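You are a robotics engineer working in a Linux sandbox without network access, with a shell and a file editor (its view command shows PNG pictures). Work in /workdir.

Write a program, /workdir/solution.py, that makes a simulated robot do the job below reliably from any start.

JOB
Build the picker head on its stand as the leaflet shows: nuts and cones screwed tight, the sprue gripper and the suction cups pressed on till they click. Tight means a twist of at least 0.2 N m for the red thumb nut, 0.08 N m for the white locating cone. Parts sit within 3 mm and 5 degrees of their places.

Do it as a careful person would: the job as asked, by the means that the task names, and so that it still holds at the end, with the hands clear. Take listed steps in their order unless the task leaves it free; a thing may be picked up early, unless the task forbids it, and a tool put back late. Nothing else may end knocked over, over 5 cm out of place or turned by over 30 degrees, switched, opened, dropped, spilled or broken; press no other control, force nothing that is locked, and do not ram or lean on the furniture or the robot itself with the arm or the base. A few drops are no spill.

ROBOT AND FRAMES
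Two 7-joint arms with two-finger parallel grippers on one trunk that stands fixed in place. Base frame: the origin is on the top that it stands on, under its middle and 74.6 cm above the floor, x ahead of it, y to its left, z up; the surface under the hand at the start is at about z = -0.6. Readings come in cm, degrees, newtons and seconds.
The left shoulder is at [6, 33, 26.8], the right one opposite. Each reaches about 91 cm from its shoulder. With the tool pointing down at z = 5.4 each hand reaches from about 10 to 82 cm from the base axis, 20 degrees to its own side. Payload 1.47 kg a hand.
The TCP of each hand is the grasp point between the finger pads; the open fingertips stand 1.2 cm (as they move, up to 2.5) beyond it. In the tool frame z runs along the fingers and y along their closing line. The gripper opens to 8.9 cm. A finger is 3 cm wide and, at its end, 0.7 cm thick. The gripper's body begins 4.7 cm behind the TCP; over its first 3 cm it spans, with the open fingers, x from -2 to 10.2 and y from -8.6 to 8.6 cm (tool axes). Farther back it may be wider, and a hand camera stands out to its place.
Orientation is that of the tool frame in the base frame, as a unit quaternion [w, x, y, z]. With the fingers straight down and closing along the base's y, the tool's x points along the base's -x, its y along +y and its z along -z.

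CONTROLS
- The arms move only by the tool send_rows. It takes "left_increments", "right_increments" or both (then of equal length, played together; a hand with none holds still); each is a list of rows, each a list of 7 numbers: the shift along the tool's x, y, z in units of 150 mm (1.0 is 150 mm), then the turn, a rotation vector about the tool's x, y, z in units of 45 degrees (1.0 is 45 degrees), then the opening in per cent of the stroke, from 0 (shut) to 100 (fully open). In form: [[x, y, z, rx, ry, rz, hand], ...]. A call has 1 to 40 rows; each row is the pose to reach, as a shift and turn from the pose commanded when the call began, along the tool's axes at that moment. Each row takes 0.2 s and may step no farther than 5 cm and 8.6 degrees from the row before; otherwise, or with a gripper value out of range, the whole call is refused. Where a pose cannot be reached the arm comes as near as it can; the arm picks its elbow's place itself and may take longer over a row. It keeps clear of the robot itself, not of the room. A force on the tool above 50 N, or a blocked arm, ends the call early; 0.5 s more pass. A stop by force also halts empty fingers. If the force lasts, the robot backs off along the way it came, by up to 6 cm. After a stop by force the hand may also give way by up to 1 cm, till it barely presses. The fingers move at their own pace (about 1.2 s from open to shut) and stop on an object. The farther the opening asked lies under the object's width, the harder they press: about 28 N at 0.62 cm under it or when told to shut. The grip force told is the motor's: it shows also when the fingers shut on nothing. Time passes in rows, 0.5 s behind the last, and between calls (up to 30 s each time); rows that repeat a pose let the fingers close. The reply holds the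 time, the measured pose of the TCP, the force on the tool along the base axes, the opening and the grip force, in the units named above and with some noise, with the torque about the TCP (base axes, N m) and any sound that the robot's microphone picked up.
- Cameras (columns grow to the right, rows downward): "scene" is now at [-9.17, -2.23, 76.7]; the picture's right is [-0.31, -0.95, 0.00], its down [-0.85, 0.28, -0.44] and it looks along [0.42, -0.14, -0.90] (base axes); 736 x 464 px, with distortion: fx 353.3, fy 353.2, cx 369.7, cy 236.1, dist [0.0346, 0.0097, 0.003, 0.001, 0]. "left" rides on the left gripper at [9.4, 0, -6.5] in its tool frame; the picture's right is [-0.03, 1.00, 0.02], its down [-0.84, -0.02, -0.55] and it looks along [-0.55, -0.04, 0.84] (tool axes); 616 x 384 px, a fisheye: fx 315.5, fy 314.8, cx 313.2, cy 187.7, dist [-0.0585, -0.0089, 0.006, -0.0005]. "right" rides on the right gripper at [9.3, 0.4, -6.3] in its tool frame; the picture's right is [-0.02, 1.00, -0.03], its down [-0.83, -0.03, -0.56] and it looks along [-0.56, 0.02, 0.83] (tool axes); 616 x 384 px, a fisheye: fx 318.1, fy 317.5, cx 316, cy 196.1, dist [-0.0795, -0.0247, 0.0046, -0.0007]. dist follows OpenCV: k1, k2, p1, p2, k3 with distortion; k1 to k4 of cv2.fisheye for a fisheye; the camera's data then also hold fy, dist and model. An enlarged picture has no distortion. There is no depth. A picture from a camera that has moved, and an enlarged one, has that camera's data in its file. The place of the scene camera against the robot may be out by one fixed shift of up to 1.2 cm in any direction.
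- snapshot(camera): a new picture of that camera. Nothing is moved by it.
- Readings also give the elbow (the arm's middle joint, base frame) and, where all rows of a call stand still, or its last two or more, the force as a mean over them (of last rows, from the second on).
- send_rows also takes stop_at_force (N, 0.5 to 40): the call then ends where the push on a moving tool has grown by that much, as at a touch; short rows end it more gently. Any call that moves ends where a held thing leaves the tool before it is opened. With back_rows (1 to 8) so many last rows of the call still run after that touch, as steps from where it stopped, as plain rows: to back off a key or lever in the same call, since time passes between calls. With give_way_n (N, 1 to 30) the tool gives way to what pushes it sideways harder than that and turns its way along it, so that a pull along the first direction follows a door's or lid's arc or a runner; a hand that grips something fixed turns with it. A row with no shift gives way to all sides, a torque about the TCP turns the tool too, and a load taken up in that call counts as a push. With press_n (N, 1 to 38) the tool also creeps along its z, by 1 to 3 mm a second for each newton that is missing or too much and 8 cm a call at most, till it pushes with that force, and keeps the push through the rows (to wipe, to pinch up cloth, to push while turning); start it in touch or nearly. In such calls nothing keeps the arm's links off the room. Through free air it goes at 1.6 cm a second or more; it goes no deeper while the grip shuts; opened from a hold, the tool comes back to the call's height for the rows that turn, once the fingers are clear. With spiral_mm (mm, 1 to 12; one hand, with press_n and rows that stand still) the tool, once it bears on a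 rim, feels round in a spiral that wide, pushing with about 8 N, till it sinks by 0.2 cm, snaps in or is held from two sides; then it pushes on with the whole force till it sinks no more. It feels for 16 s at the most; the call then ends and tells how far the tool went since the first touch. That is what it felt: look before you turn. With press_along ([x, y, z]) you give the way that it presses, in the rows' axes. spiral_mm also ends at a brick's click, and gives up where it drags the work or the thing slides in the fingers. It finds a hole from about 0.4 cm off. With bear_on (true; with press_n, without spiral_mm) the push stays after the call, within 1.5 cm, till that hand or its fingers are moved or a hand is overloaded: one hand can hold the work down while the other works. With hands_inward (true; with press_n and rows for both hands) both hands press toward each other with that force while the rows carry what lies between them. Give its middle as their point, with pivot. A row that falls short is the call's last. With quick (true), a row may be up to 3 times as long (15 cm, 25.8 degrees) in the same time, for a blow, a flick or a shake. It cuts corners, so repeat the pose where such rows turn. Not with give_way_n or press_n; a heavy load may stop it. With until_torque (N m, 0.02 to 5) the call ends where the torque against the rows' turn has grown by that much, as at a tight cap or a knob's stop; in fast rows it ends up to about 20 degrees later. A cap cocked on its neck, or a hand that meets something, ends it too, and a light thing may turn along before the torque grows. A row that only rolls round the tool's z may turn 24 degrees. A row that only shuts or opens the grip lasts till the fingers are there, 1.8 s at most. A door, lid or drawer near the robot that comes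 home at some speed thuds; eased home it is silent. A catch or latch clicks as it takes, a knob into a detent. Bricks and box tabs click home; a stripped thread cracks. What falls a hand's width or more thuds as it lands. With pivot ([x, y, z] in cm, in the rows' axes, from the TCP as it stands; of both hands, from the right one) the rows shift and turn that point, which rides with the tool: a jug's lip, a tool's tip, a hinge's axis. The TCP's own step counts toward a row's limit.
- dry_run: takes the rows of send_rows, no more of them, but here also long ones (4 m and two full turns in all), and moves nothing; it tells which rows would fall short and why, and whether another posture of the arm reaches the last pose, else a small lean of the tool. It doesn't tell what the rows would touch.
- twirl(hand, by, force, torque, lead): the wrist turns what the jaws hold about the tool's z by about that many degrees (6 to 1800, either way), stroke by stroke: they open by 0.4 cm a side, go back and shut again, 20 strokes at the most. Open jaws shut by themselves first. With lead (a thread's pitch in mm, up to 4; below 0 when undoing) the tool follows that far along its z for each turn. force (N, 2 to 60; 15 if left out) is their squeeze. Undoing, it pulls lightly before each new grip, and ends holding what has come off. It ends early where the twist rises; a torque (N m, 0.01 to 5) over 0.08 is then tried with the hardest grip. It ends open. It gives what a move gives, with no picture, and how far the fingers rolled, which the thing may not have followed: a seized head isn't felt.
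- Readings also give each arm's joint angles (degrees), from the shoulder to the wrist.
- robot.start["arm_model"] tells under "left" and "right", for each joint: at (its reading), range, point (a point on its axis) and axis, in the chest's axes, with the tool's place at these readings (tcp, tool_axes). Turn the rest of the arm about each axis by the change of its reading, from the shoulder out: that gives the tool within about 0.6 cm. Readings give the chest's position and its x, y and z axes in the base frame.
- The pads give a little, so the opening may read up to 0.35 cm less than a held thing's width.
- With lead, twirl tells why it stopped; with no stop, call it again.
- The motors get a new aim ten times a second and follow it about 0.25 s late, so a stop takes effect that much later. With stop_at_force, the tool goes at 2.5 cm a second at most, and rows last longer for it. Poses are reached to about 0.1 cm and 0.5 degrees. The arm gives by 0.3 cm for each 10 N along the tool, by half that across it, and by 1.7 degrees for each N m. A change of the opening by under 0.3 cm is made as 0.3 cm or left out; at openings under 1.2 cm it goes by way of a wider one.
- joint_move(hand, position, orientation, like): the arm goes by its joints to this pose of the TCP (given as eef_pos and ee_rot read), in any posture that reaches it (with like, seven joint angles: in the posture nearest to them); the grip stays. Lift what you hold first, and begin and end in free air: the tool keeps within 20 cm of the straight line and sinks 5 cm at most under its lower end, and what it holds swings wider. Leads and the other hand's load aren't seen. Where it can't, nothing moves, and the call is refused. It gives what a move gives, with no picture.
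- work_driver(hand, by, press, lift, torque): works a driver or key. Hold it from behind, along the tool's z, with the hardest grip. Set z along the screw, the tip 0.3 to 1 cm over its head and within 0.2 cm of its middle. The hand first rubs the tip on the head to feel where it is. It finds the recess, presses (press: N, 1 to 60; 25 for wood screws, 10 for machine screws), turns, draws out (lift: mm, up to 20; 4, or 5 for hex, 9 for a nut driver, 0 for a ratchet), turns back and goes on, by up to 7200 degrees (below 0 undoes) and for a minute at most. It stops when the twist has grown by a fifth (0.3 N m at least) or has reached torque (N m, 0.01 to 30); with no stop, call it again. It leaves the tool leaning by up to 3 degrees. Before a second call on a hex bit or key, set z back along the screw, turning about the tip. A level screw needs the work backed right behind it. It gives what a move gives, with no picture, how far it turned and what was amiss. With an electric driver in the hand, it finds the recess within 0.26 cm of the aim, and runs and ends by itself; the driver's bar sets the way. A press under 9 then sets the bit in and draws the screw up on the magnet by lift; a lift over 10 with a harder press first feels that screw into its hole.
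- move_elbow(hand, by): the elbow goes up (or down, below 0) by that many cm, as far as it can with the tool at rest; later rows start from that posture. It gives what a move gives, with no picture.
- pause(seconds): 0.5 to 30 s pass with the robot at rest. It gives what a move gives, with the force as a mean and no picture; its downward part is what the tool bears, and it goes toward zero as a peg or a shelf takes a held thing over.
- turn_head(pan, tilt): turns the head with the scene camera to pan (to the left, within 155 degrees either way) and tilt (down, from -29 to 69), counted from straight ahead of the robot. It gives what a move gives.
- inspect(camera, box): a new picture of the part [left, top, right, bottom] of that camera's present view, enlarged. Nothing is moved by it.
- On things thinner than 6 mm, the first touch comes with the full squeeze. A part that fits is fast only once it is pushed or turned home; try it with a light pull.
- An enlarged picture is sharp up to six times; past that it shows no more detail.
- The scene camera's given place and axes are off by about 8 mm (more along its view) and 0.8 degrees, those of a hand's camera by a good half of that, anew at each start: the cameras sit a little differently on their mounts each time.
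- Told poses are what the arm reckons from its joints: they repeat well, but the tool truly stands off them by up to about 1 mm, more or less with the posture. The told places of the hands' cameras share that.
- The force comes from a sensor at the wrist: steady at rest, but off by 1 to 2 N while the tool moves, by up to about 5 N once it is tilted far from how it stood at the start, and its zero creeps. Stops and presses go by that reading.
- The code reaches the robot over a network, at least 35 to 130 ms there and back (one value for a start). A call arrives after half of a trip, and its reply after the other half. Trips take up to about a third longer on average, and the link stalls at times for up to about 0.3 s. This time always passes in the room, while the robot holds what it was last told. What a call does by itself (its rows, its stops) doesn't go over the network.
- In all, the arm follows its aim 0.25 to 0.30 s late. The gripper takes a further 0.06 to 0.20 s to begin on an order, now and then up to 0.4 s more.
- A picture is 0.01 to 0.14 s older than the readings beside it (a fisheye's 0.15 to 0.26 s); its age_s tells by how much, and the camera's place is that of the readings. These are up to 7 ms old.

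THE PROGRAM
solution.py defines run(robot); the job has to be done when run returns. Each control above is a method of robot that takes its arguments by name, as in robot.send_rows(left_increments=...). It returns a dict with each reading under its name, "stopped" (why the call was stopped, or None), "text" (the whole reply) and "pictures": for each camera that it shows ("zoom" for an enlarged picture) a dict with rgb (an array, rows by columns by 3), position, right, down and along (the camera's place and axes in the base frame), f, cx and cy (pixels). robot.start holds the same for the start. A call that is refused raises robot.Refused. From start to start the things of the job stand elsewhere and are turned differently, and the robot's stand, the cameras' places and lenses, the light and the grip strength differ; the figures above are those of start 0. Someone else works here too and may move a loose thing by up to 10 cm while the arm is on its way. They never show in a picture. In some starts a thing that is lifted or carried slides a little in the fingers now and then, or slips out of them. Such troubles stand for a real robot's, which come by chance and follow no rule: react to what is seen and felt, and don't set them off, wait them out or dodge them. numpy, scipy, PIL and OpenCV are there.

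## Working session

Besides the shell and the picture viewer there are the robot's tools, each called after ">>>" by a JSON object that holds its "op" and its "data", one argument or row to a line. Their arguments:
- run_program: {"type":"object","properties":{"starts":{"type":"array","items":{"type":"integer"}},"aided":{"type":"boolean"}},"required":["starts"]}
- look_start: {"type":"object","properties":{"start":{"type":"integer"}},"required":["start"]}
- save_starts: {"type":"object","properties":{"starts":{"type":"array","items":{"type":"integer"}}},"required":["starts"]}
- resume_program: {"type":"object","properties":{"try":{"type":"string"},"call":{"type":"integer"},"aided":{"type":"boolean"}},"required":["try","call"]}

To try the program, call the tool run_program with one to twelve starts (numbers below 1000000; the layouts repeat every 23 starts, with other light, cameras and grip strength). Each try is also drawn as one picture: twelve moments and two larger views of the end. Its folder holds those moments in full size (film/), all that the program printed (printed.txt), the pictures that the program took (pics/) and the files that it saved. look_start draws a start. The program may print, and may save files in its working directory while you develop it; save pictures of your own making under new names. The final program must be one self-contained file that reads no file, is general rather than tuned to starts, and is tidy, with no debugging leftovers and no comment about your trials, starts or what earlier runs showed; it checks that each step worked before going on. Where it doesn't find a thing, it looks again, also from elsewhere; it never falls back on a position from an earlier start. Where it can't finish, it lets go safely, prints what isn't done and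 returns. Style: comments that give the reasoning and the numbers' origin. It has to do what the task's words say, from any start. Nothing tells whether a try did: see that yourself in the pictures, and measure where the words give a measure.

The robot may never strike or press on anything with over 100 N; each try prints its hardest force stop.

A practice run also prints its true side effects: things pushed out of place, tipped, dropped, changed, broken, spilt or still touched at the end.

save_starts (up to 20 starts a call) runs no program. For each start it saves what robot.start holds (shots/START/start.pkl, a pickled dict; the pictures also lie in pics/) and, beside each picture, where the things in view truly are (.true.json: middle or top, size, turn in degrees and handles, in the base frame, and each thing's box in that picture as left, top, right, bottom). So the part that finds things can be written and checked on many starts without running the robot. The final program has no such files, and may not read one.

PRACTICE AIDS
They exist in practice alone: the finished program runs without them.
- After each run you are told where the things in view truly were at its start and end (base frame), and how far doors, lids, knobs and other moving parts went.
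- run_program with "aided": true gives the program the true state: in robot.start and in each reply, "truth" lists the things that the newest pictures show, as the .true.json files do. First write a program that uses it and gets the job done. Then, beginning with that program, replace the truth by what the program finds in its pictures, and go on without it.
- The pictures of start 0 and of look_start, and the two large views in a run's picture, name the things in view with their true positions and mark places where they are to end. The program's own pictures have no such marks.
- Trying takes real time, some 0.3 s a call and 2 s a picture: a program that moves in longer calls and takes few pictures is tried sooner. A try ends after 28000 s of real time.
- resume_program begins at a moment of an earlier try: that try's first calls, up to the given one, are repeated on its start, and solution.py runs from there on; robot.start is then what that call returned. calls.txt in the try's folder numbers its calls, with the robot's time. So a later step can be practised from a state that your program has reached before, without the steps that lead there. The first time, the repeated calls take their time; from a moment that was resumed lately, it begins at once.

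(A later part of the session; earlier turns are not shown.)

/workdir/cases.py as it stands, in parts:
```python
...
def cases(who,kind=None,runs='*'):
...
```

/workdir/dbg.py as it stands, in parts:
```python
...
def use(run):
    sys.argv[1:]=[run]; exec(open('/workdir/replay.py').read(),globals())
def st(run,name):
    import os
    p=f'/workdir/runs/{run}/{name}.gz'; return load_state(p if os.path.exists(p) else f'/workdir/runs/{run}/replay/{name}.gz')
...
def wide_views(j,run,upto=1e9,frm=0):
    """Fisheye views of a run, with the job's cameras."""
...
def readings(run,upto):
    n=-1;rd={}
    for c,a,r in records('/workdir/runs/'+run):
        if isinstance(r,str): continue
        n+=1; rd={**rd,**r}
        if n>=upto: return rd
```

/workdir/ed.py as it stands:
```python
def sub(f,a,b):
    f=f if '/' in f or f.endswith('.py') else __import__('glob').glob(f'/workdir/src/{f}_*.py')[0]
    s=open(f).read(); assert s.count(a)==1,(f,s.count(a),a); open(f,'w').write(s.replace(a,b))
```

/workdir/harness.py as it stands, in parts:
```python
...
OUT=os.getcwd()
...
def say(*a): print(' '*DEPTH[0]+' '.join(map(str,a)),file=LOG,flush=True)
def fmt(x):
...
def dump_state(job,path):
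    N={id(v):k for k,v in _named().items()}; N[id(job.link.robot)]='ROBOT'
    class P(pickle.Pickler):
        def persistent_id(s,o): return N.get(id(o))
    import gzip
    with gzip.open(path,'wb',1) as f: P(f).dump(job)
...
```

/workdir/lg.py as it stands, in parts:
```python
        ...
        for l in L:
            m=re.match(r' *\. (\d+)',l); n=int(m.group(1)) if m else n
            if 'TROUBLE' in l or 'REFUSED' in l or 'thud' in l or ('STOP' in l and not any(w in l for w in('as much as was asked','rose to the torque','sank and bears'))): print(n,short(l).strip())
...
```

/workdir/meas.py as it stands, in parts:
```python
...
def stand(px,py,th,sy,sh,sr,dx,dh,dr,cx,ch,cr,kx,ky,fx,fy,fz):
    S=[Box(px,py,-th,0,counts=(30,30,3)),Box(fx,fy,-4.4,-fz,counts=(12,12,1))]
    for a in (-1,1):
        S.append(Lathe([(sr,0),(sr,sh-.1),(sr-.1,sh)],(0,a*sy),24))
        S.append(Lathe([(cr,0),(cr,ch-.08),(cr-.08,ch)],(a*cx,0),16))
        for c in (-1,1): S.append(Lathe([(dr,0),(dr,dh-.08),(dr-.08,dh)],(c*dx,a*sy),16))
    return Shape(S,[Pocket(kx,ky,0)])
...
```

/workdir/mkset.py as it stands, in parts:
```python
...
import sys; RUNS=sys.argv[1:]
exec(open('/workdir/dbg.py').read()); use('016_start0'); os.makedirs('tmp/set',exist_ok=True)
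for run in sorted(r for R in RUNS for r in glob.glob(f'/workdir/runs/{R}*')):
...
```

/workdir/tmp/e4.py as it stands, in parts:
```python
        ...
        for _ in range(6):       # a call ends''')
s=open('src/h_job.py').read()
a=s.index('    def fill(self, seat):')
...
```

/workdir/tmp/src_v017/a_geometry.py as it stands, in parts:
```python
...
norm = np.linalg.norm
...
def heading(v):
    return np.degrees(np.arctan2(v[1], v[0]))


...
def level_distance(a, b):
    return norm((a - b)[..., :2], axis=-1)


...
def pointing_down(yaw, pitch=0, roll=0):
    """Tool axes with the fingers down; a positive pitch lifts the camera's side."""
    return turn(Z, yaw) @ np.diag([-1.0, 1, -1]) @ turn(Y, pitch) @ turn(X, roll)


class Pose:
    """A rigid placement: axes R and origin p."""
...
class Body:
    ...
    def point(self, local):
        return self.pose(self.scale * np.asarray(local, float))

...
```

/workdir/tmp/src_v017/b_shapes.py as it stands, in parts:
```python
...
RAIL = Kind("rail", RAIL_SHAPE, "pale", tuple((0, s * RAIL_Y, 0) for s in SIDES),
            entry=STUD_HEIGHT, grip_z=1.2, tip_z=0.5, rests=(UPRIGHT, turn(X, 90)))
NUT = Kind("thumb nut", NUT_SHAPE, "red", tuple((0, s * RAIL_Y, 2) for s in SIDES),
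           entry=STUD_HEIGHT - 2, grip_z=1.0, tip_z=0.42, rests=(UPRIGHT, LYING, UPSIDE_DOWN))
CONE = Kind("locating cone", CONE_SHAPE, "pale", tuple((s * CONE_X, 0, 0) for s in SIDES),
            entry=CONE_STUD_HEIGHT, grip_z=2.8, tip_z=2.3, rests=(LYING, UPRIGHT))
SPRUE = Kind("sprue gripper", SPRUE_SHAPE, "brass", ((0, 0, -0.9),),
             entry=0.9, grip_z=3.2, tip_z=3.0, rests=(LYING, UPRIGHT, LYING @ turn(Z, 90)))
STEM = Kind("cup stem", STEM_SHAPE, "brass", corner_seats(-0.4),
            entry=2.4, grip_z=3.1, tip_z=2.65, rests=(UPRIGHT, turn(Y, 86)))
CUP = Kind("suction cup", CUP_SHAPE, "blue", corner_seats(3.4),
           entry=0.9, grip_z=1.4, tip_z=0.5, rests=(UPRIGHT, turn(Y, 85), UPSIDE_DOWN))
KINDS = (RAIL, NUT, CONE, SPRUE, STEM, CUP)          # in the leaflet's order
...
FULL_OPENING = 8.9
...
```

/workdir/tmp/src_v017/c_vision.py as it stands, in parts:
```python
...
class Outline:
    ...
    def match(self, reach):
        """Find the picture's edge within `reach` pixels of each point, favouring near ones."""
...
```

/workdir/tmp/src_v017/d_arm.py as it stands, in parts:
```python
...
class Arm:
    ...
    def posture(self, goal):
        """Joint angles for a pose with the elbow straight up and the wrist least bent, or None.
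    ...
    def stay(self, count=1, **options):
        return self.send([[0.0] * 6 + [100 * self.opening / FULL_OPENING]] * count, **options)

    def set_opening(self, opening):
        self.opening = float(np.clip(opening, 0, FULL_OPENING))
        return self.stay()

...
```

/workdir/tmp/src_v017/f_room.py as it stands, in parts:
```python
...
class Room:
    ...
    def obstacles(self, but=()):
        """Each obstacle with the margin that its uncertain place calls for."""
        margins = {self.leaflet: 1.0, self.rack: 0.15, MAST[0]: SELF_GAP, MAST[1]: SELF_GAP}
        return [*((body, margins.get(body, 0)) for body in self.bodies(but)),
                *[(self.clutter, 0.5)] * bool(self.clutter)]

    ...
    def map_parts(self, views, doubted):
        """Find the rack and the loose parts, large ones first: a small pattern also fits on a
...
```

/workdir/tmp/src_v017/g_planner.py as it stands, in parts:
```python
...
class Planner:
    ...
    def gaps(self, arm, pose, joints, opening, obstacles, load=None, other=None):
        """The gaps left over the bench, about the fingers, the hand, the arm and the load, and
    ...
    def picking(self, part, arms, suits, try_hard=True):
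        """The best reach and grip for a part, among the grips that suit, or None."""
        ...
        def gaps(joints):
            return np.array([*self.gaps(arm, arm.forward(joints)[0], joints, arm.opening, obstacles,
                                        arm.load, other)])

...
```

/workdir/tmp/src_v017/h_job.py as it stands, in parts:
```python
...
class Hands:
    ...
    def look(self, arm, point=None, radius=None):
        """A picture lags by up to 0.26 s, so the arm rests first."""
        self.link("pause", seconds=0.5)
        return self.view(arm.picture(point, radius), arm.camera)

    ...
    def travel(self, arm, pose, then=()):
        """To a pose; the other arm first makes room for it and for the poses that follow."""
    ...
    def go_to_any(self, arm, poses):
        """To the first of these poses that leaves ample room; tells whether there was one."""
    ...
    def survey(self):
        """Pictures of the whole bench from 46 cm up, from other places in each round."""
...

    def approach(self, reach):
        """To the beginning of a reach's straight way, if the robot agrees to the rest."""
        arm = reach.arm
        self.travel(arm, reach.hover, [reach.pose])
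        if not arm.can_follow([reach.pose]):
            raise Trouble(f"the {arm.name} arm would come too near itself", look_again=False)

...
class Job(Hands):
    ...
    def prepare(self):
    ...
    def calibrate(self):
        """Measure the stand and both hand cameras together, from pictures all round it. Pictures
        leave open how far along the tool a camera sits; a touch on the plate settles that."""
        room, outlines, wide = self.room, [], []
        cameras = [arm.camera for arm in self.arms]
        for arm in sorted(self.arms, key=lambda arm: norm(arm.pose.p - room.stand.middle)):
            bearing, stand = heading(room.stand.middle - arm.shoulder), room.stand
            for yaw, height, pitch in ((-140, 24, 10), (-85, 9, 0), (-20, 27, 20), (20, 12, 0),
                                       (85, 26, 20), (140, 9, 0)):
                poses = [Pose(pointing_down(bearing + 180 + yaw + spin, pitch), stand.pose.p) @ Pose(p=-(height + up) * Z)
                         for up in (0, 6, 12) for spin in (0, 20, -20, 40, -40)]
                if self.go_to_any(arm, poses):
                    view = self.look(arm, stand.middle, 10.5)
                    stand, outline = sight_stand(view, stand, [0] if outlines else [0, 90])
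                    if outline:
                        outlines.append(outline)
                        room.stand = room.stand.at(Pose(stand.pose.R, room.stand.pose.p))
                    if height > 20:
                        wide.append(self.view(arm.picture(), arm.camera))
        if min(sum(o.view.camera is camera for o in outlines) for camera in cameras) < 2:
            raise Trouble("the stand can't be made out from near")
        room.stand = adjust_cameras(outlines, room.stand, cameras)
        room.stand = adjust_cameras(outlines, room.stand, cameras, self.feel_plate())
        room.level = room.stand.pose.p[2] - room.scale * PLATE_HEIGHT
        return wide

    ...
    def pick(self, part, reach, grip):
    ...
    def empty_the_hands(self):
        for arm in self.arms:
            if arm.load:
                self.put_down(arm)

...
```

View /workdir/runs/017_start3/film.png

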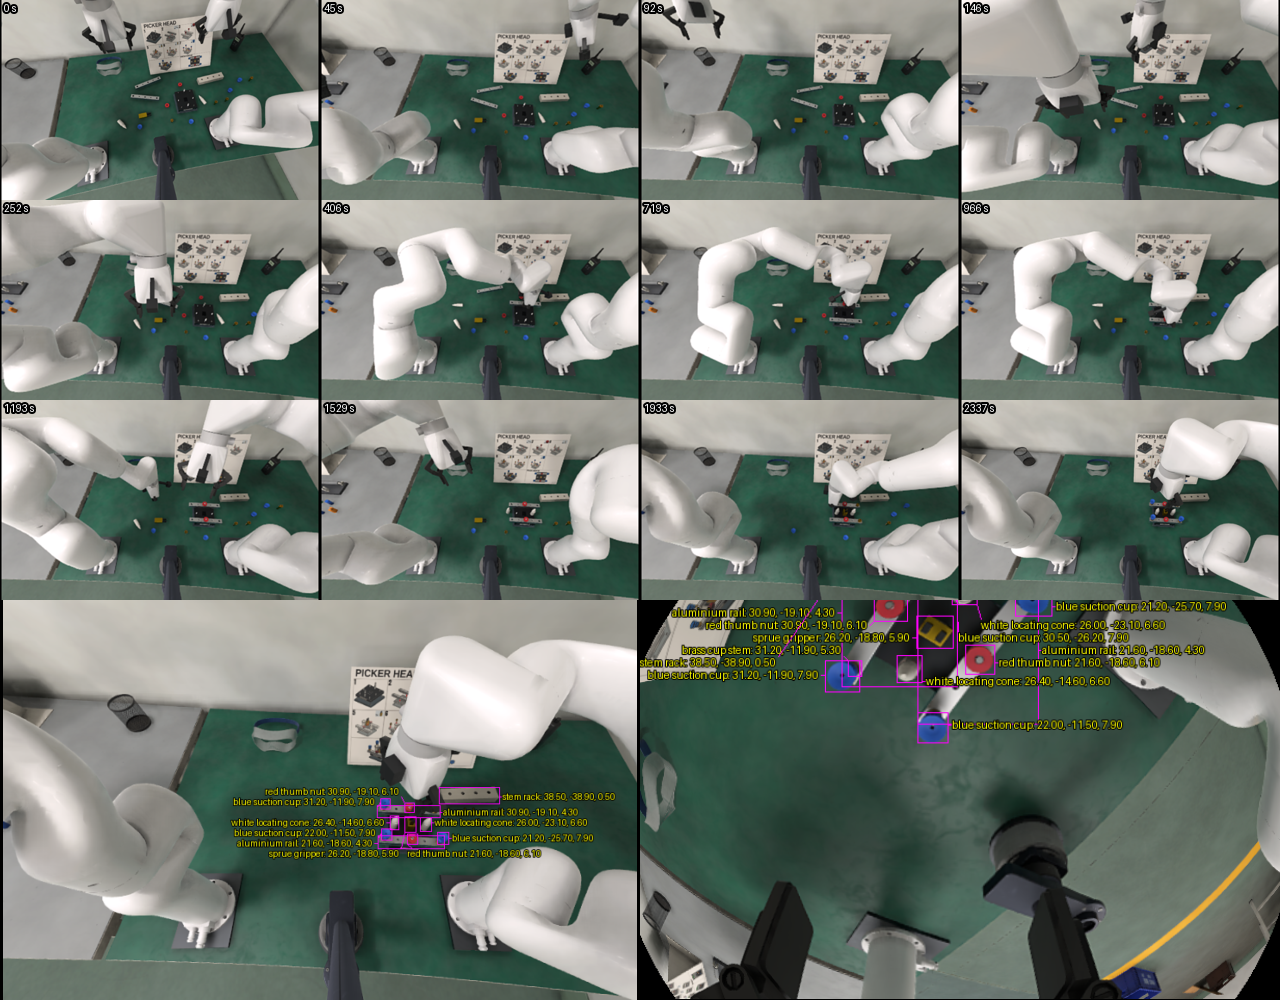

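```bash
cd /workdir && python3 lg.py 017 | cut -c1-200
```

```text
## 017_start0
90 . REFUSED joint_move right [34.284404107919116 -4.705861510180959 40.00000004421579] the robot refused: it found no way there; nothing moved
423 . REFUSED joint_move right [36.50254670910236 2.6593958053024522 9.51013350598008] the robot refused: it found no way there; nothing moved
899 . 899 1826.3 rows R 2 [29.55 -42.74 2.40] F [1.3 1.4 1.2] w 2.31 8.6 STOP: the held thing left the tool
948 . 948 1892.0 rows R 2 [21.46 -8.33 2.56] F [1.6 2.0 0.5] w 2.88 0.2 STOP: the held thing left the tool
fills [104, 202, 233, 278, 360, 403, 483, 574, 606, 671, 707, 739, 791, 883, 939] spirals 6 end 1024
## 017_start1
fills [111, 141, 178, 221, 272, 372, 448, 576, 604, 641, 678, 731, 782, 834, 899] spirals 4 end 955
## 017_start3
135 . 135 240.1 rows L 3 [25.36 -29.29 9.34] F [-0.3 -0.2 0.1] w 1.24 0.1 STOP: the held thing left the tool
138 ! pick TROUBLE the locating cone left the fingers
248 ! pick TROUBLE the fingers did not get the rail
454 . 454 1121.4 joint_move L [37.68 7.64 13.80] F [-0.3 0.4 0.7] w 1.24 0.1 [36 -5 2 138 -0 46 -33] UNLIKE [48 5 0 123 0 51 19] STOP: stopped (left hand): the held thing left the tool [heard: thud]
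457 ! approach TROUBLE the locating cone left the fingers
599 . 599 1409.3 joint_move L [27.54 -12.77 16.47] F [-0.7 0.8 1.4] w 1.24 0.1 [65 11 0 114 0 55 -30] UNLIKE [67 13 0 112 -0 55 -23] STOP: stopped (left hand): the held thing left the tool [heard: thu
602 ! approach TROUBLE the locating cone left the fingers
642 ! make_ready TROUBLE no part that is needed can be taken
fills [124, 233, 315, 359, 402, 544, 719, 803, 834, 872, 909, 980, 1037, 1098, 1154] spirals 8 end 1209
## 017_start5
93 . REFUSED joint_move right [34.25999732784136 -4.711453966601155 40.00000032529747] the robot refused: it found no way there; nothing moved
806 . REFUSED joint_move right [40.6179942580508 -12.994764702066625 40.00000032529748] the robot refused: it found no way there; nothing moved
882 ! pick TROUBLE the fingers did not get the suction cup
931 . 931 1796.5 rows R 2 [28.56 -6.10 2.52] F [-0.1 -0.8 0.8] w 2.84 1.0 STOP: the held thing left the tool
fills [109, 138, 180, 224, 290, 399, 480, 597, 625, 668, 708, 741, 801, 860, 976] spirals 4 end 1058
## 017_start6
798 ! pick TROUBLE the cup stem needs another grip
fills [101, 214, 279, 323, 413, 484, 564, 686, 715, 755, 793, 834, 885, 934, 991] spirals 9 end 1069
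## 017_start7
147 ! pick TROUBLE the fingers met something on the way to the rail
308 . 308 657.4 joint_move R [38.13 -41.21 22.24] F [0.7 -0.9 0.2] w 1.92 0.0 [-15 -27 0 143 0 64 76] UNLIKE [19 -11 0 129 0 63 -16] STOP: stopped (right hand): the held thing left the tool [heard: th
311 ! approach TROUBLE the thumb nut left the fingers
742 . 742 1583.5 joint_move L [33.22 -17.03 32.11] F [0.4 0.9 1.4] w 1.03 0.1 [58 18 4 79 -1 82 -88] STOP: stopped (left hand): the held thing left the tool [heard: thud thud]
745 ! approach TROUBLE the cup stem left the fingers
888 ! insert TROUBLE the cup stem does not go onto its seat
980 . REFUSED joint_move right [33.80328627738919 -3.731071948662759 9.951298801940615] the robot refused: it found no way there; nothing moved
fills [112, 213, 244, 295, 443, 523, 591, 683, 723, 855, 940, 1029, 1089, 1166, 1225] spirals 8 end 1280
## 017_start8
145 . REFUSED joint_move left [16.607356859458967 -29.65776040861103 9.747820303170592] the robot refused: it found no way there; nothing moved
338 ! screw_tight TROUBLE the left arm was held up
fills [117, 199, 235, 284, 357, 443, 525, 636, 671, 743, 780, 812, 874, 929, 1017] spirals 6 end 1110
## 017_start9
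126 . 126 246.0 rows L 2 [16.65 -31.39 2.52] F [0.0 -0.5 0.3] w 2.52 1.1 STOP: the held thing left the tool
127 . 127 247.8 rows L 2 [16.66 -31.41 2.53] F [0.1 0.7 0.5] w 2.41 8.9 STOP: the held thing left the tool
128 . 128 249.2 rows L 2 [16.66 -31.41 2.54] F [0.2 0.5 0.2] w 2.41 8.6 STOP: the held thing left the tool
129 . 129 250.5 rows L 2 [16.67 -31.43 2.55] F [0.4 0.4 -0.2] w 2.41 10.1 STOP: the held thing left the tool
190 ! pick TROUBLE the fingers did not get the rail
409 . REFUSED joint_move left [10.265168283922009 -24.143080107185305 21.420926737770472] the robot refused: it found no way there; nothing moved
410 ! approach TROUBLE the left arm was held up
410 . REFUSED joint_move left [30.887273213475545 -16.319226408308268 11.926328251833194] the robot refused: it found no way there; nothing moved
411 . REFUSED joint_move left [35.722370037607746 0.612416718238137 9.648905524858819] the robot refused: it found no way there; nothing moved
512 . REFUSED joint_move right [32.67188290028121 0.39768920841594735 9.564838256865926] the robot refused: it found no way there; nothing moved
937 . 937 1888.7 rows R 2 [9.83 14.29 2.52] F [0.2 0.1 0.0] w 2.44 8.0 STOP: the held thing left the tool
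1093 . 1093 2093.4 rows L 1 [23.50 -42.47 2.49] F [-0.1 0.6 -0.1] w 2.41 8.7 STOP: the held thing left the tool
1118 . 1118 2127.8 rows L 2 [15.83 -0.97 2.54] F [0.4 0.8 0.8] w 2.26 11.8 STOP: the held thing left the tool
fills [101, 175, 258, 304, 384, 471, 575, 674, 719, 791, 828, 861, 920, 1021, 1077] spirals 2 end 1165
```

```bash
cd /workdir && python3 lg.py 017_start0 939 962 | cut -c1-190 | grep -v fit_resting; python3 lg.py 017_start5 926 942 | cut -c1-190 | grep -v fit_resting;
```

```text
~ inspect_seat cup@[32.86 -11.53 8.48]/0 moved [-0.02 -0.03 0.04] [0.18 -0.06 0.00] share 0.81
< inspect_seat  = (cup@[32.86 -11.53 8.48]/0 0.04)
=== FILL 14 cup@[23.30 -11.16 8.42]/0 call 939
< direct cup@[23.30 -11.16 8.42]/0 = None
> make_ready (cup@[21.90 -8.83 0.58]/0)
> move_aside cup@[21.90 -8.83 0.58]/0
 < moving cup@[21.90 -8.83 0.58]/0 = (R[21.59 -8.29 2.52]y-60p-27o4.0c1.4 G(300,-27,0.0))
 > pick cup@[21.90 -8.83 0.58]/0 R[21.59 -8.29 2.52]y-60p-27o4.0c1.4 G(300,-27,0.0)
 . 940 1879.3 cpu7 rows R 1 [32.84 -11.55 18.14] F [0.8 1.1 -0.4] w 3.99 0.1
 > approach R[21.59 -8.29 2.52]y-60p-27o4.0c1.4
 > locate R cup@[21.90 -8.83 0.58]/0
 < locate  = cup@[21.80 -8.93 0.58]/0
 . 945 1886.2 rows R 1 [19.90 -5.67 8.68] F [1.4 2.1 0.6] w 3.99 0.0
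 . 946 1889.7 rows R 14 {s4} [21.46 -8.34 2.54] F [1.2 2.0 0.9] w 3.99 0.1
 . 947 1890.9 rows R 1 [21.46 -8.33 2.57] F [0.9 1.8 1.3] w 2.08 7.9
 . 948 1892.0 rows R 2 [21.46 -8.33 2.56] F [1.6 2.0 0.5] w 2.88 0.2 STOP: the held thing left the tool
 . 949 1893.6 rows R 2 [21.46 -8.33 2.58] F [1.3 1.9 0.7] w 2.21 4.8
 . 950 1894.8 rows R 3 [20.98 -7.59 4.45] F [1.1 1.6 0.5] w 2.21 5.0
 . 951 1896.2 rows R 3 [19.90 -5.58 8.86] F [1.3 1.7 0.5] w 2.21 5.1
 > put_down R
 > approach R[18.40 -0.43 2.58]y-180p-27o4.0c0.0
 > measure_load R
  ~ measure_load cup@[17.70 -0.46 7.66]/0 moved [0.01 -0.02 0.01] [-0.21 0.01 0.00] share 0.60
  ~ measure_load cup@[17.81 -0.46 7.69]/1 moved [0.35 -0.06 0.06] [-0.18 0.84 0.01] share 0.70
 . 957 1902.3 rows R 1 [18.40 -0.42 9.60] F [0.2 1.7 -0.4] w 2.21 5.1
 . 958 1905.5 rows R 13 {s4} [18.62 -0.38 3.26] F [0.4 1.7 -0.6] w 2.21 5.1
 . 959 1907.8 rows R 10 {s3} [18.47 -0.36 2.61] F [-0.3 1.4 -0.1] w 2.21 4.1 STOP: touch
 . 960 1909.1 rows R 1 [18.47 -0.36 2.61] F [0.3 1.4 -0.3] w 4.03 0.0
 . 961 1910.5 rows R 4 [18.43 -0.29 4.73] F [0.0 1.4 -0.6] w 4.03 0.0
 . 962 1911.8 rows R 3 [18.48 -0.29 9.64] F [0.4 1.4 -0.5] w 4.03 0.1
< move_aside  = True
< direct cup@[23.30 -11.16 8.42]/0 = (cup@[17.74 -0.43 0.58]/0 L[17.74 -0.43 2.37]y45p0o4.0c0.1 G(45,0,0.0))
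> pick cup@[17.74 -0.43 0.58]/0 L[17.74 -0.43 2.37]y45p0o4.0c0.1 G(45,0,0.0)
< locate  = cup@[28.60 -6.91 0.75]/0
. 928 1790.2 rows R 1 [28.62 -5.99 9.46] F [0.2 -0.9 0.5] w 4.2 0.1
. 929 1793.5 rows R 14 {s4} [28.56 -6.10 2.49] F [0.1 -0.6 0.6] w 4.2 0.0
. 930 1795.5 rows R 1 [28.57 -6.09 2.53] F [0.2 -0.6 0.9] w 2.28 6.9
. 931 1796.5 rows R 2 [28.56 -6.10 2.52] F [-0.1 -0.8 0.8] w 2.84 1.0 STOP: the held thing left the tool
. 932 1797.5 rows R 2 [28.57 -6.10 2.54] F [0.3 -0.8 0.8] w 2.32 4.1
. 933 1798.9 rows R 4 [28.55 -6.13 4.65] F [0.1 -0.8 -0.4] w 2.32 4.4
. 934 1800.1 rows R 3 [28.56 -6.06 9.53] F [0.2 -0.7 0.1] w 2.32 3.8
> insert R cup@[31.93 -10.31 9.09]/0
> approach R[31.72 -11.10 10.82]y75p0o3.8c0.9
. 937 1805.9 rows R 3 [31.70 -11.11 14.29] F [0.3 -1.0 0.5] w 2.32 3.6
> measure_load R
 ~ measure_load cup@[31.85 -10.33 12.51]/1 moved [-0.02 0.01 0.00] [0.30 -0.07 0.01] share 0.65
 ~ measure_load cup@[31.85 -10.33 12.50]/2 moved [-0.01 -0.04 0.03] [-0.20 0.15 0.03] share 0.74
~ seat_as_seen body@[26.86 -18.32 4.14]y90.5k1.069 moved [-0.00 -0.07 -0.01] [0.00 -0.00 0.10] share 0.85
. 941 1809.7 rows R 5 {s4} [31.77 -11.12 12.28] F [0.0 -0.9 0.2] w 2.72 17.0
. 942 1810.5 rows R 1 {s4} [31.76 -11.12 12.17] F [0.0 -0.9 0.2] w 2.72 17.5
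```

```bash
cd /workdir && cat > tmp/c1.py <<'E'
import re,glob
for f in sorted(glob.glob('runs/01[67]_start*/log.txt')):
    L=open(f).read().split('\n')
    for i,l in enumerate(L):
        if re.match(r' *> pick cup',l):
            g=re.search(r'o([\d.]+)c.*(G\(.*\))',l); j=i
            while 'locate  =' not in L[j] and 'TROUBLE' not in L[j]: j+=1
            W=[]
            for m in L[j+1:j+12]:
                if not m.strip().startswith('.'): break
                w=re.search(r' w ([\d.]+) ([\d.]+)',m); W.append(f"{w[1]}/{float(w[2]):.0f}"+('!' if 'STOP' in m else ''))
            print(f[5:15],g[2],*W[1:])
E
python3 tmp/c1.py
```

```text
016_start0 G(90,0,0.0) 3.89/0 2.21/4 2.21/5 2.21/5 2.21/5
016_start2 G(240,0,0.0) 4.16/0 2.4/7! 2.44/9! 2.24/4 2.24/4
016_start2 G(285,0,0.0) 4.16/0 2.12/7 2.12/7 2.12/7 2.12/7
016_start4 G(135,0,0.0) 3.75/0 1.96/6 1.96/5 1.96/6 1.96/6
016_start4 G(30,0,0.0) 3.84/0 2.0/5 2.0/5 2.0/5 2.0/5
016_start4 G(0,0,0.0) 3.84/0 2.0/5 2.0/5 2.0/4 2.0/5
016_start4 G(300,-15,0.0) 3.75/0 1.68/21 2.53/1! 3.75/0 3.75/0 3.75/0
016_start4 G(315,-35,0.0) 3.75/0 1.96/5 1.96/6 1.96/6 1.96/5
016_start4 G(0,0,0.0) 3.75/0 1.77/0 1.77/0 3.75/0 3.75/0 3.75/0
017_start0 G(225,0,0.0) 3.99/0 2.16/6 2.16/5 2.16/5 2.16/5
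017_start0 G(255,40,0.36) 3.97/0 2.16/6 2.16/6 2.16/6 2.16/6
017_start0 G(0,0,0.0) 3.99/0 2.21/4 2.21/5 2.21/5 2.21/5
017_start0 G(30,0,0.0) 3.99/0 2.04/15 2.31/9! 2.16/6 2.12/6 2.12/6
017_start0 G(300,-27,0.0) 3.99/0 2.08/8 2.88/0! 2.21/5 2.21/5 2.21/5
017_start0 G(45,0,0.0) 4.03/0 2.16/4 2.16/5 2.16/5 2.16/4
017_start1 G(120,0,0.0) 4.16/0 2.28/5 2.28/4 2.28/5 2.28/5
017_start1 G(255,0,0.0) 4.12/0 2.28/4 2.28/4 2.28/4 2.28/4
017_start1 G(60,0,0.0) 4.04/0 2.28/5 2.28/5 2.28/5 2.28/4
017_start1 G(210,0,0.36) 4.04/0 2.28/5 2.28/4 2.28/5 2.28/4
017_start3 G(15,0,0.0) 3.92/0 2.08/6 2.08/5 2.08/5 2.08/5
017_start3 G(120,0,0.0) 3.92/0 2.08/5 2.08/6 2.08/6 2.08/6
017_start3 G(75,0,0.0) 3.92/0 2.12/4 2.12/4 2.12/4 2.12/5
017_start3 G(60,0,0.0) 3.88/0 2.12/5 2.12/4 2.12/5 2.12/5
017_start5 G(210,0,0.0) 4.2/0 2.32/5 2.32/5 2.32/4 2.32/4
017_start5 G(90,0,0.0) 4.2/0 2.32/4 2.32/5 2.32/4 2.32/4
017_start5 G(30,0,0.0) 4.2/0 2.2/0 2.2/0 2.2/0 2.2/0 2.2/0 4.2/0 4.2/0 4.2/0
017_start5 G(270,0,-0.84) 4.2/0 2.28/7 2.84/1! 2.32/4 2.32/4 2.32/4
017_start5 G(-141,-35,0.0) 4.16/0 2.36/4 2.36/4 2.36/4 2.36/4
017_start5 G(0,0,0.0) 4.2/0 2.32/4 2.32/4 2.32/4 2.32/4
017_start6 G(90,-15,-0.36) 3.87/0 2.04/5 2.04/5 2.04/5 2.04/5
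017_start6 G(30,0,0.0) 3.93/0 2.04/5 2.04/5 2.04/5 2.04/5
017_start6 G(255,0,0.0) 3.96/0 2.08/4 2.08/4 2.08/4 2.08/5
017_start6 G(15,0,0.0) 3.93/0 2.0/6 2.04/4 2.04/4 2.04/4
017_start6 G(45,0,-0.36) 3.83/0 2.04/4 2.04/4 2.04/4 2.04/4
017_start7 G(315,0,0.0) 4.01/0 2.21/5 2.21/5 2.21/5 2.21/4
017_start7 G(60,0,-0.36) 4.01/0 2.23/5 2.23/5 2.21/5 2.21/4
017_start7 G(120,0,0.0) 4.03/0 2.21/5 2.21/5 2.21/5 2.21/5
017_start7 G(150,0,0.0) 4.03/0 2.21/5 2.21/5 2.21/5 2.21/5
017_start8 G(225,-15,0.0) 4.0/0 2.28/5 2.28/6 2.28/5 2.28/5
017_start8 G(30,0,0.0) 4.04/0 2.28/5 2.28/5 2.28/5 2.28/4
017_start8 G(105,0,0.0) 4.12/0 2.32/4 2.32/4 2.32/4 2.32/5
017_start8 G(165,-27,-0.36) 4.04/0 2.28/6 2.28/5 2.28/6 2.28/5
017_start8 G(0,0,0.0) 4.16/0 2.28/4 2.28/5 2.28/4 2.28/5
017_start8 G(75,-35,0.0) 4.08/0 2.32/5 2.32/5 2.32/4 2.32/5
017_start8 G(45,0,0.0) 4.08/0 2.28/5 2.28/6 2.24/5 2.24/5
017_start9 G(180,-15,-0.36) 4.0/0 2.04/18 2.52/1! 2.41/9! 2.41/9! 2.41/10! 2.26/5 2.26/5
017_start9 G(120,0,0.0) 4.0/0 2.15/6 2.15/6 2.15/6 2.15/6
017_start9 G(300,0,0.0) 4.0/0 2.04/16 2.44/8! 2.18/0 2.26/4 2.26/5 2.26/5
017_start9 G(195,0,0.0) 4.03/0 2.26/5 2.26/6 2.26/5 2.26/5
017_start9 G(45,0,0.0) 4.07/0 2.26/5 2.26/5 2.26/5 2.26/4
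017_start9 G(75,15,0.0) 4.07/0 2.41/9! 2.18/5 2.18/6 2.18/5
017_start9 G(180,0,0.0) 4.03/0 1.92/21 2.26/12! 2.26/5 2.26/5 2.26/5
```

```bash
cd /workdir && for a in "3 133 136" "3 450 455" "3 595 600" "7 304 309" "7 736 743"; do set -- $a; echo "# $a"; python3 lg.py 017_start$1 $2 $3 all | grep "^ *\. " | cut -c1-110; done; cat replay.py | head -30
```

```text
# 3 133 136
  . 133 237.4 rows L 2 [25.42 -29.27 2.40] F [-0.5 -0.4 0.4] w 1.93 16.7
  . 134 238.8 rows L 4 [25.39 -29.26 4.41] F [-0.1 -0.3 -0.1] w 1.93 16.2
  . 135 240.1 rows L 3 [25.36 -29.29 9.34] F [-0.3 -0.2 0.1] w 1.24 0.1 STOP: the held thing left the tool
  . 136 241.2 rows L 2 [25.37 -29.30 9.34] F [-0.5 -0.5 0.4] w 1.24 0.0
# 3 450 455
. 450 1113.4 rows L 3 [34.95 18.20 10.87] F [-0.6 0.6 0.0] w 1.93 16.3
 . 451 1115.9 joint_move R [-3.70 -69.82 41.05] F [0.8 0.0 0.6] w 3.32 0.0 [-105 -17 1 104 0 93 0]
 . 452 1117.3 joint_move R [-19.45 -58.41 41.97] F [0.4 0.2 0.5] w 3.32 0.1 [-130 -20 -4 106 -1 95 1]
 . 453 1119.1 joint_move R [-22.28 -61.25 40.00] F [0.7 -0.1 0.4] w 3.32 0.1 [-130 -14 -5 103 -1 91 1] UNLIKE 
 . 454 1121.4 joint_move L [37.68 7.64 13.80] F [-0.3 0.4 0.7] w 1.24 0.1 [36 -5 2 138 -0 46 -33] UNLIKE [48 5
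 . 455 1122.5 rows L 2 [37.68 7.73 13.77] F [-0.7 0.3 0.1] w 1.24 0.1
# 3 595 600
. 595 1402.7 rows L 2 [29.00 18.57 3.89] F [-0.6 0.9 0.2] w 1.93 16.3
. 596 1404.1 rows L 4 [29.08 18.50 5.93] F [-0.7 1.2 0.3] w 1.93 0.1
. 597 1405.4 rows L 3 [29.02 18.52 10.89] F [-0.5 1.1 0.2] w 1.93 16.4
 . 598 1407.4 joint_move L [32.01 2.86 15.51] F [-0.3 1.2 0.4] w 1.93 16.2 [48 -8 2 138 -0 50 -78]
 . 599 1409.3 joint_move L [27.54 -12.77 16.47] F [-0.7 0.8 1.4] w 1.24 0.1 [65 11 0 114 0 55 -30] UNLIKE [67 
 . 600 1410.3 rows L 2 [27.71 -12.67 16.42] F [-0.5 0.6 0.4] w 1.24 0.1
# 7 304 309
 . 304 650.8 rows R 2 [35.92 -43.63 2.23] F [0.4 -0.5 0.6] w 2.59 19.3
 . 305 652.2 rows R 4 [35.91 -43.61 4.40] F [0.5 -0.5 0.4] w 2.59 19.1
 . 306 653.4 rows R 3 [35.90 -43.61 9.29] F [0.5 -0.4 0.2] w 2.59 19.4
  . 307 656.0 joint_move R [36.19 -43.70 22.06] F [0.4 -0.3 0.2] w 2.59 19.0 [-20 -29 1 146 0 64 90]
  . 308 657.4 joint_move R [38.13 -41.21 22.24] F [0.7 -0.9 0.2] w 1.92 0.0 [-15 -27 0 143 0 64 76] UNLIKE [19
  . 309 658.4 rows R 2 [38.10 -41.23 22.25] F [0.7 -0.5 0.5] w 1.92 0.0
# 7 736 743
. 736 1570.6 rows L 1 [39.38 -28.25 11.54] F [0.0 0.8 1.2] w 3.12 0.1
. 737 1574.9 rows L 15 {s4} [39.36 -28.41 4.46] F [0.4 0.9 1.0] w 3.12 0.1
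. 738 1576.9 rows L 1 [39.29 -28.37 4.45] F [0.4 0.9 1.2] w 1.73 16.7
. 739 1577.9 rows L 2 [39.29 -28.37 4.45] F [0.4 0.9 1.2] w 1.73 16.2
. 740 1579.3 rows L 4 [39.31 -28.37 6.62] F [0.3 1.0 0.8] w 1.73 16.0
. 741 1580.5 rows L 3 [39.33 -28.34 11.48] F [0.5 0.9 0.5] w 1.73 16.7
 . 742 1583.5 joint_move L [33.22 -17.03 32.11] F [0.4 0.9 1.4] w 1.03 0.1 [58 18 4 79 -1 82 -88] STOP: stoppe
 . 743 1584.5 rows L 2 [33.22 -17.04 32.08] F [0.5 0.9 1.1] w 1.03 0.1
"""python3 -i replay.py RUN [stop_call]: replays the recorded replies through the present sources (log in tmp/replay/log.txt)."""
import os,sys,glob
exec(open('/workdir/dev.py').read())
RUN=glob.glob(f'/workdir/runs/{sys.argv[1]}*')[-1] if '_' not in sys.argv[1] else '/workdir/runs/'+sys.argv[1]
def records(run):
    f=open(run+'/rec.pkl','rb')
    while True:
        try: yield pickle.load(f)
        except EOFError: return
def decode(r): return {**r,'pictures':{k:{**p,'rgb':cv2.imdecode(p['rgb'],-1)} for k,p in r['pictures'].items()}}
class Done(BaseException): pass
class Replayer:
    class Refused(Exception): pass
    def __init__(s,run,stop):
        s.it=records(run); s.start=decode(next(s.it)[2]); s.n=0; s.stop=stop
    def __getattr__(s,name):
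        def f(**a):
            if s.n>=s.stop: raise Done('stop')
            c,b,r=next(s.it,(None,)*3)
            if c!=name or a.get('hand')!=b.get('hand') or a.get('camera')!=b.get('camera'): raise Done(f'diverged at {s.n+1}: {name} vs {c}')
            if isinstance(r,str): raise s.Refused(r)
            s.n+=1; return decode(r)
        return f
def include(f):
    os.makedirs(RUN+'/replay',exist_ok=True); os.chdir(RUN+'/replay'); exec(compile(open(f'/workdir/{f}.py').read(),f'/workdir/{f}.py','exec'),globals()); os.chdir('/workdir')
include('harness'); REC=open('/dev/null','wb')
def record(*a): pass
def replay(stop=1e9):
    global FR
    include('main')
```

```bash
cd /workdir && python3 lg.py 017_start3 640 642 | cut -c1-330 | grep -v fit_resting | tail -8;  grep -o "MAP (gripper[^)]\{0,70\}" runs/017_start3/log.txt; python3 lg.py 017_start7 874 893 | cut -c1-210 | grep -v fit_resting; python3 lg.py 017_start8 335 339 | cut -c1-190; python3 lg.py 017_start9 407 411 all | cut -c1-230
```

```text
> make_ready (cone@[-1.95 -36.33 0.10]/90)
> move_aside cone@[-1.95 -36.33 0.10]/90
 < moving cone@[-1.95 -36.33 0.10]/90 = None
< move_aside  = False
! make_ready TROUBLE no part that is needed can be taken
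> recover no part that is needed can be taken
> update_map 
> survey 
MAP (gripper@[23.32 5.59 0.10]/90 cone@[20.87 18.33 0.10]/90 cone@[37.62 10.09 2.3
MAP (gripper@[23.33 5.56 0.10]/90 cone@[-1.95 -36.33 0.10]/90 stem@[21.30 -35.61 1
MAP (gripper@[23.24 5.57 0.10]/90 cone@[28.85 -10.40 2.32]/0 stem@[31.79 -62.31 1.
. 874 1794.6 rows R 3 [32.87 -51.61 11.48] F [0.5 0.4 0.1] w 1.73 16.0
> insert R stem@[32.36 -17.69 5.72]/0
> approach R[32.31 -17.78 8.55]y60p0o2.7c4.4
. 878 1800.8 rows R 3 [32.24 -17.80 13.42] F [0.7 0.3 0.9] w 1.73 16.7
> measure_load R
 ~ measure_load stem@[32.42 -17.55 10.61]/1 moved [-0.00 0.00 0.01] [0.46 -0.04 -0.00] share 0.98
 ~ measure_load stem@[32.40 -17.59 10.67]/1 moved [-0.01 -0.01 0.02] [0.34 -0.11 0.00] share 0.98
~ seat_as_seen body@[28.03 -25.49 3.76]y94.5k1.009 moved [-0.08 0.01 0.01] [0.00 -0.00 0.07] share 0.97
. 882 1804.0 rows R 5 {s4} [32.15 -17.93 11.35] F [0.8 0.2 0.7] w 1.73 16.7
. 883 1804.8 rows R 1 {s4} [32.08 -17.86 11.33] F [1.0 0.2 0.3] w 1.73 16.2
. 884 1806.4 rows R 15 {s4} [32.12 -17.92 10.92] F [0.5 0.4 1.1] w 1.68 16.3 STOP: touch
. 885 1823.6 rows R 2 {press_n: 6 spiral_mm: 2} [32.26 -17.81 10.76] F [-1.3 1.7 7.0] w 1.68 16.4 [the right tool went since the first touch: [0.12 0.08 -0.15]]
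. 886 1831.3 rows R 2 {press_n: 6 spiral_mm: 4} [32.20 -17.44 9.98] F [1.1 0.7 1.2] w 1.68 16.5 STOP: it sank and bears again or is held from two sides [the right tool went since the first touch: [-0.05 0.36 -0
. 887 1832.7 rows R 4 [32.17 -17.45 12.43] F [0.5 0.2 0.7] w 1.68 16.3
. 888 1833.9 rows R 3 [32.22 -17.49 17.98] F [0.3 0.3 0.3] w 1.68 15.5
! insert TROUBLE the cup stem does not go onto its seat
> recover the cup stem does not go onto its seat
> put_down R
> approach R[24.59 -4.35 4.50]y0p0o3.1c0.0
> measure_load R
 ~ measure_load stem@[25.06 -4.32 8.66]/0 moved [-0.01 -0.02 0.01] [0.08 0.14 -0.00] share 0.59
 ~ measure_load stem@[24.75 -4.33 8.81]/6 moved [0.06 0.06 -0.12] [-0.07 1.37 0.00] share 0.94
. 893 1842.9 rows R 1 [24.42 -4.32 11.35] F [0.4 0.2 0.5] w 1.68 16.8
. 335 891.7 twirl L {by: 1800 force: 15 torque: 0.3 lead: 1.25} [18.77 -20.48 9.73] F [0.5 0.1 0.6] w 3.88 0.0 [42 30 39 108 -24 51 -57] STOP: the twist at the wrist rose to the torque asked
. 336 893.1 rows L 1 [18.77 -20.48 9.73] F [0.5 0.2 0.6] w 3.6 0.0
. 337 894.6 rows L 4 [18.82 -20.55 12.27] F [0.5 0.0 0.6] w 3.6 0.0
. 338 895.9 rows L 3 [18.81 -20.46 16.54] F [0.5 0.2 0.5] w 3.6 0.1 [left hand out of reach approached as far as the arm can: row 3 (row 3: the arm would meet the other arm; short by 1.8 cm 
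! screw_tight TROUBLE the left arm was held up
> recover the left arm was held up
> approach L[18.68 -20.54 9.33]y-180p0o3.6c1.5
 . 407 960.5 rows L 2 [9.97 -21.73 2.62] F [-0.1 0.9 -0.7] w 2.04 27.8
 . 408 961.9 rows L 4 [9.96 -21.74 4.68] F [0.0 0.8 -0.7] w 2.04 27.9
 . 409 963.1 rows L 3 [9.98 -21.73 9.60] F [-0.1 1.0 -0.6] w 2.04 27.4
 > put_down L
 > approach L[29.92 2.73 2.65]y90p63o3.4c0.2
  < route L = ([82 3 2 133 -20 5 -158] [11 19 0 156 -81 -62 5] [12 31 0 155 -75 -65 -7])
  . REFUSED joint_move left [10.265168283922009 -24.143080107185305 21.420926737770472] the robot refused: it found no way there; nothing moved
  . 410 965.2 rows L 6 [10.21 -23.93 19.31] F [-0.4 1.1 -0.6] w 2.04 28.1 [left hand out of reach approached as far as the arm can: row 6 (row 6: the arm would meet the other arm; short by 2.1 cm and 2.0 degrees)]
 ! approach TROUBLE the left arm was held up
> recover the left arm was held up
> put_down L
> approach L[35.73 0.61 2.65]y90p63o3.4c0.2
 < route L = ([13 35 0 141 -79 -62 4])
 . REFUSED joint_move left [30.887273213475545 -16.319226408308268 11.926328251833194] the robot refused: it found no way there; nothing moved
 . 411 968.8 rows L 13 [30.93 -16.27 12.04] F [0.4 0.5 -0.6] w 2.04 28.2
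 . REFUSED joint_move left [35.722370037607746 0.612416718238137 9.648905524858819] the robot refused: it found no way there; nothing moved
```

```bash
cd /workdir && cat > tmp/s1.py <<'E'
exec(open('/workdir/dbg.py').read()); use('017_start0')
import collections
OUTS=[]
def spans(run):
    n=0;a=0;fill=0
    for l in open(f'/workdir/runs/{run}/log.txt'):
        m=re.match(r' *\. (\d+)',l); n=int(m[1]) if m else n
        if l.startswith('=== FILL'): fill=int(l.split()[2])
        if l.startswith('> update_map') and n>135: a=n
        if l.strip().startswith('MAP'): yield a,n,fill
_po=pick_out
for run in sorted(os.path.basename(r) for r in glob.glob('/workdir/runs/017*')):
    for a,b,fill in spans(run):
        j=st(run,f'f{fill}'); V=wide_views(j,run,b,a); T=[t for v in V for t in v.truth]
        def pick_out(chart,kind,*x):
            s,p=_po(chart,kind,*x)
            if p: OUTS.append((kind.name,any(t['name'].split()[-1]==kind.name.split()[-1] and norm(t['centre']-p.middle)<1.2 for t in T),round(s,2),run[9:],b,fmt(p)))
            return s,p
        j.room.map_parts(V,[])
for K in KINDS:
    print(K.name,'true',np.round(np.percentile([o[2] for o in OUTS if o[0]==K.name and o[1]],[0,5,20,50]),2),'false',[o[2:] for o in OUTS if o[0]==K.name and not o[1] and o[2]>.45])
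E
timeout 570 python3 tmp/s1.py | sed 's/np.float64//g'
```

```text
rail true [1.08 1.1  1.17 1.23] false []
thumb nut true [1.16 1.18 1.21 1.3 ] false []
locating cone true [0.97 1.05 1.19 1.28] false [((0.71), '3', 642, 'cone@[0.45 28.22 0.10]/90'), ((0.99), '3', 642, 'cone@[-1.95 -36.33 0.10]/90')]
sprue gripper true [1.02 1.04 1.07 1.17] false []
cup stem true [0.91 1.   1.04 1.12] false []
suction cup true [0.9  0.95 1.05 1.14] false [((0.58), '7', 797, 'cup@[64.76 14.65 0.54]/0'), ((0.66), '7', 797, 'cup@[65.58 16.39 0.54]/0'), ((0.6), '7', 797, 'cup@[66.74 19.75 0.54]/0')]
```

```bash
cd /workdir && cat > tmp/e6.py <<'E'
from ed import sub
sub('h','''    def approach(self, reach):''','''    def go_to_see(self, arm, point, yaw, height, pitch):
        """Aim the fingers at a point, from as near to the way asked as there is room for."""
        yaw += heading(point - arm.shoulder) + 180
        return self.go_to_any(arm, [
            Pose(pointing_down(yaw + spin, pitch), point) @ Pose(p=-(height + up) * Z)
            for up in (0, 6, 12) for spin in (0, 20, -20, 40, -40)])

    def look_around(self, point, radius):
        """Close pictures of a place from all sides, by the arm that has it in easier reach."""
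        views = []
        for arm in sorted(self.arms, key=lambda arm: abs(level_distance(point, arm.shoulder) - 45)):
            arm.set_opening(FULL_OPENING)
            for yaw in (-135, -45, 45, 135):
                if self.go_to_see(arm, point, yaw, 18, -8):
                    views.append(self.look(arm, point, radius))
            if len(views) > 2:
                break
        return views

    def approach(self, reach):''')
s=open('src/h_job.py').read()
a=s.index("            bearing, stand = heading(room.stand.middle - arm.shoulder), room.stand"); b=s.index("                    view = self.look(arm, stand.middle, 10.5)")
s=s[:a]+'''            stand = room.stand
            for yaw, height, pitch in ((-140, 24, 10), (-85, 9, 0), (-20, 27, 20), (20, 12, 0),
                                       (85, 26, 20), (140, 9, 0)):
                if self.go_to_see(arm, stand.pose.p, yaw, height, pitch):
'''+s[b:]
open('src/h_job.py','w').write(s)
E
PYTHONPATH=. python3 tmp/e6.py; cat > x7.py <<'E'
def build(self):
    self.prepare(); room=self.room; rng=np.random.default_rng(int(room.stand.pose.p[0]*1000)); cases=[]
    nrails=1 if room.scale>1.05 else 2
    for place in RAIL.seats[:nrails]:
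        seat=room.seat(RAIL,place); self.fill(seat); room.built.append(seat)
    for batch in ([RAIL if nrails==1 else CONE,STEM,CUP,NUT],[CONE,SPRUE,CUP,NUT]):
        for kind in batch:
            try:
                plans=[(p,self.planner.picking(p,self.arms,lambda g:not g.pitch,False)) for p in room.loose if p.kind is kind]
                part,(reach,grip)=min([x for x in plans if x[1]],key=lambda x:x[1][0].cost); arm=reach.arm
                self.pick(part,reach,grip)
                off=np.r_[rng.uniform(-5,5),rng.uniform(-4,4),16]
                for y in rng.permutation(12)*30:
                    pose=Pose(pointing_down(y,rng.uniform(-8,8)),room.stand.point(off)); q=arm.posture(pose)
                    if q is not None and min(self.planner.gaps(arm,pose,q,6,room.obstacles(),arm.load))>1.5: break
                self.travel(arm,pose); arm.load=None; arm.set_opening(6); arm.stay(10)
            except (Trouble,ValueError) as e:
                say('skipped',e)
                try: self.empty_the_hands()
                except Trouble: pass
        wide=self.survey(); close=self.look_around(room.stand.pose.p,13)
        self.case=(wide,close,self.link.readings.get('truth')); dump_state(self,f'{OUT}/c{len(cases)}.gz'); cases.append(0); self.case=None
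Job.build=build
E
./build.sh harness.py main.py x7.py
```

```text
2412 solution.py
```

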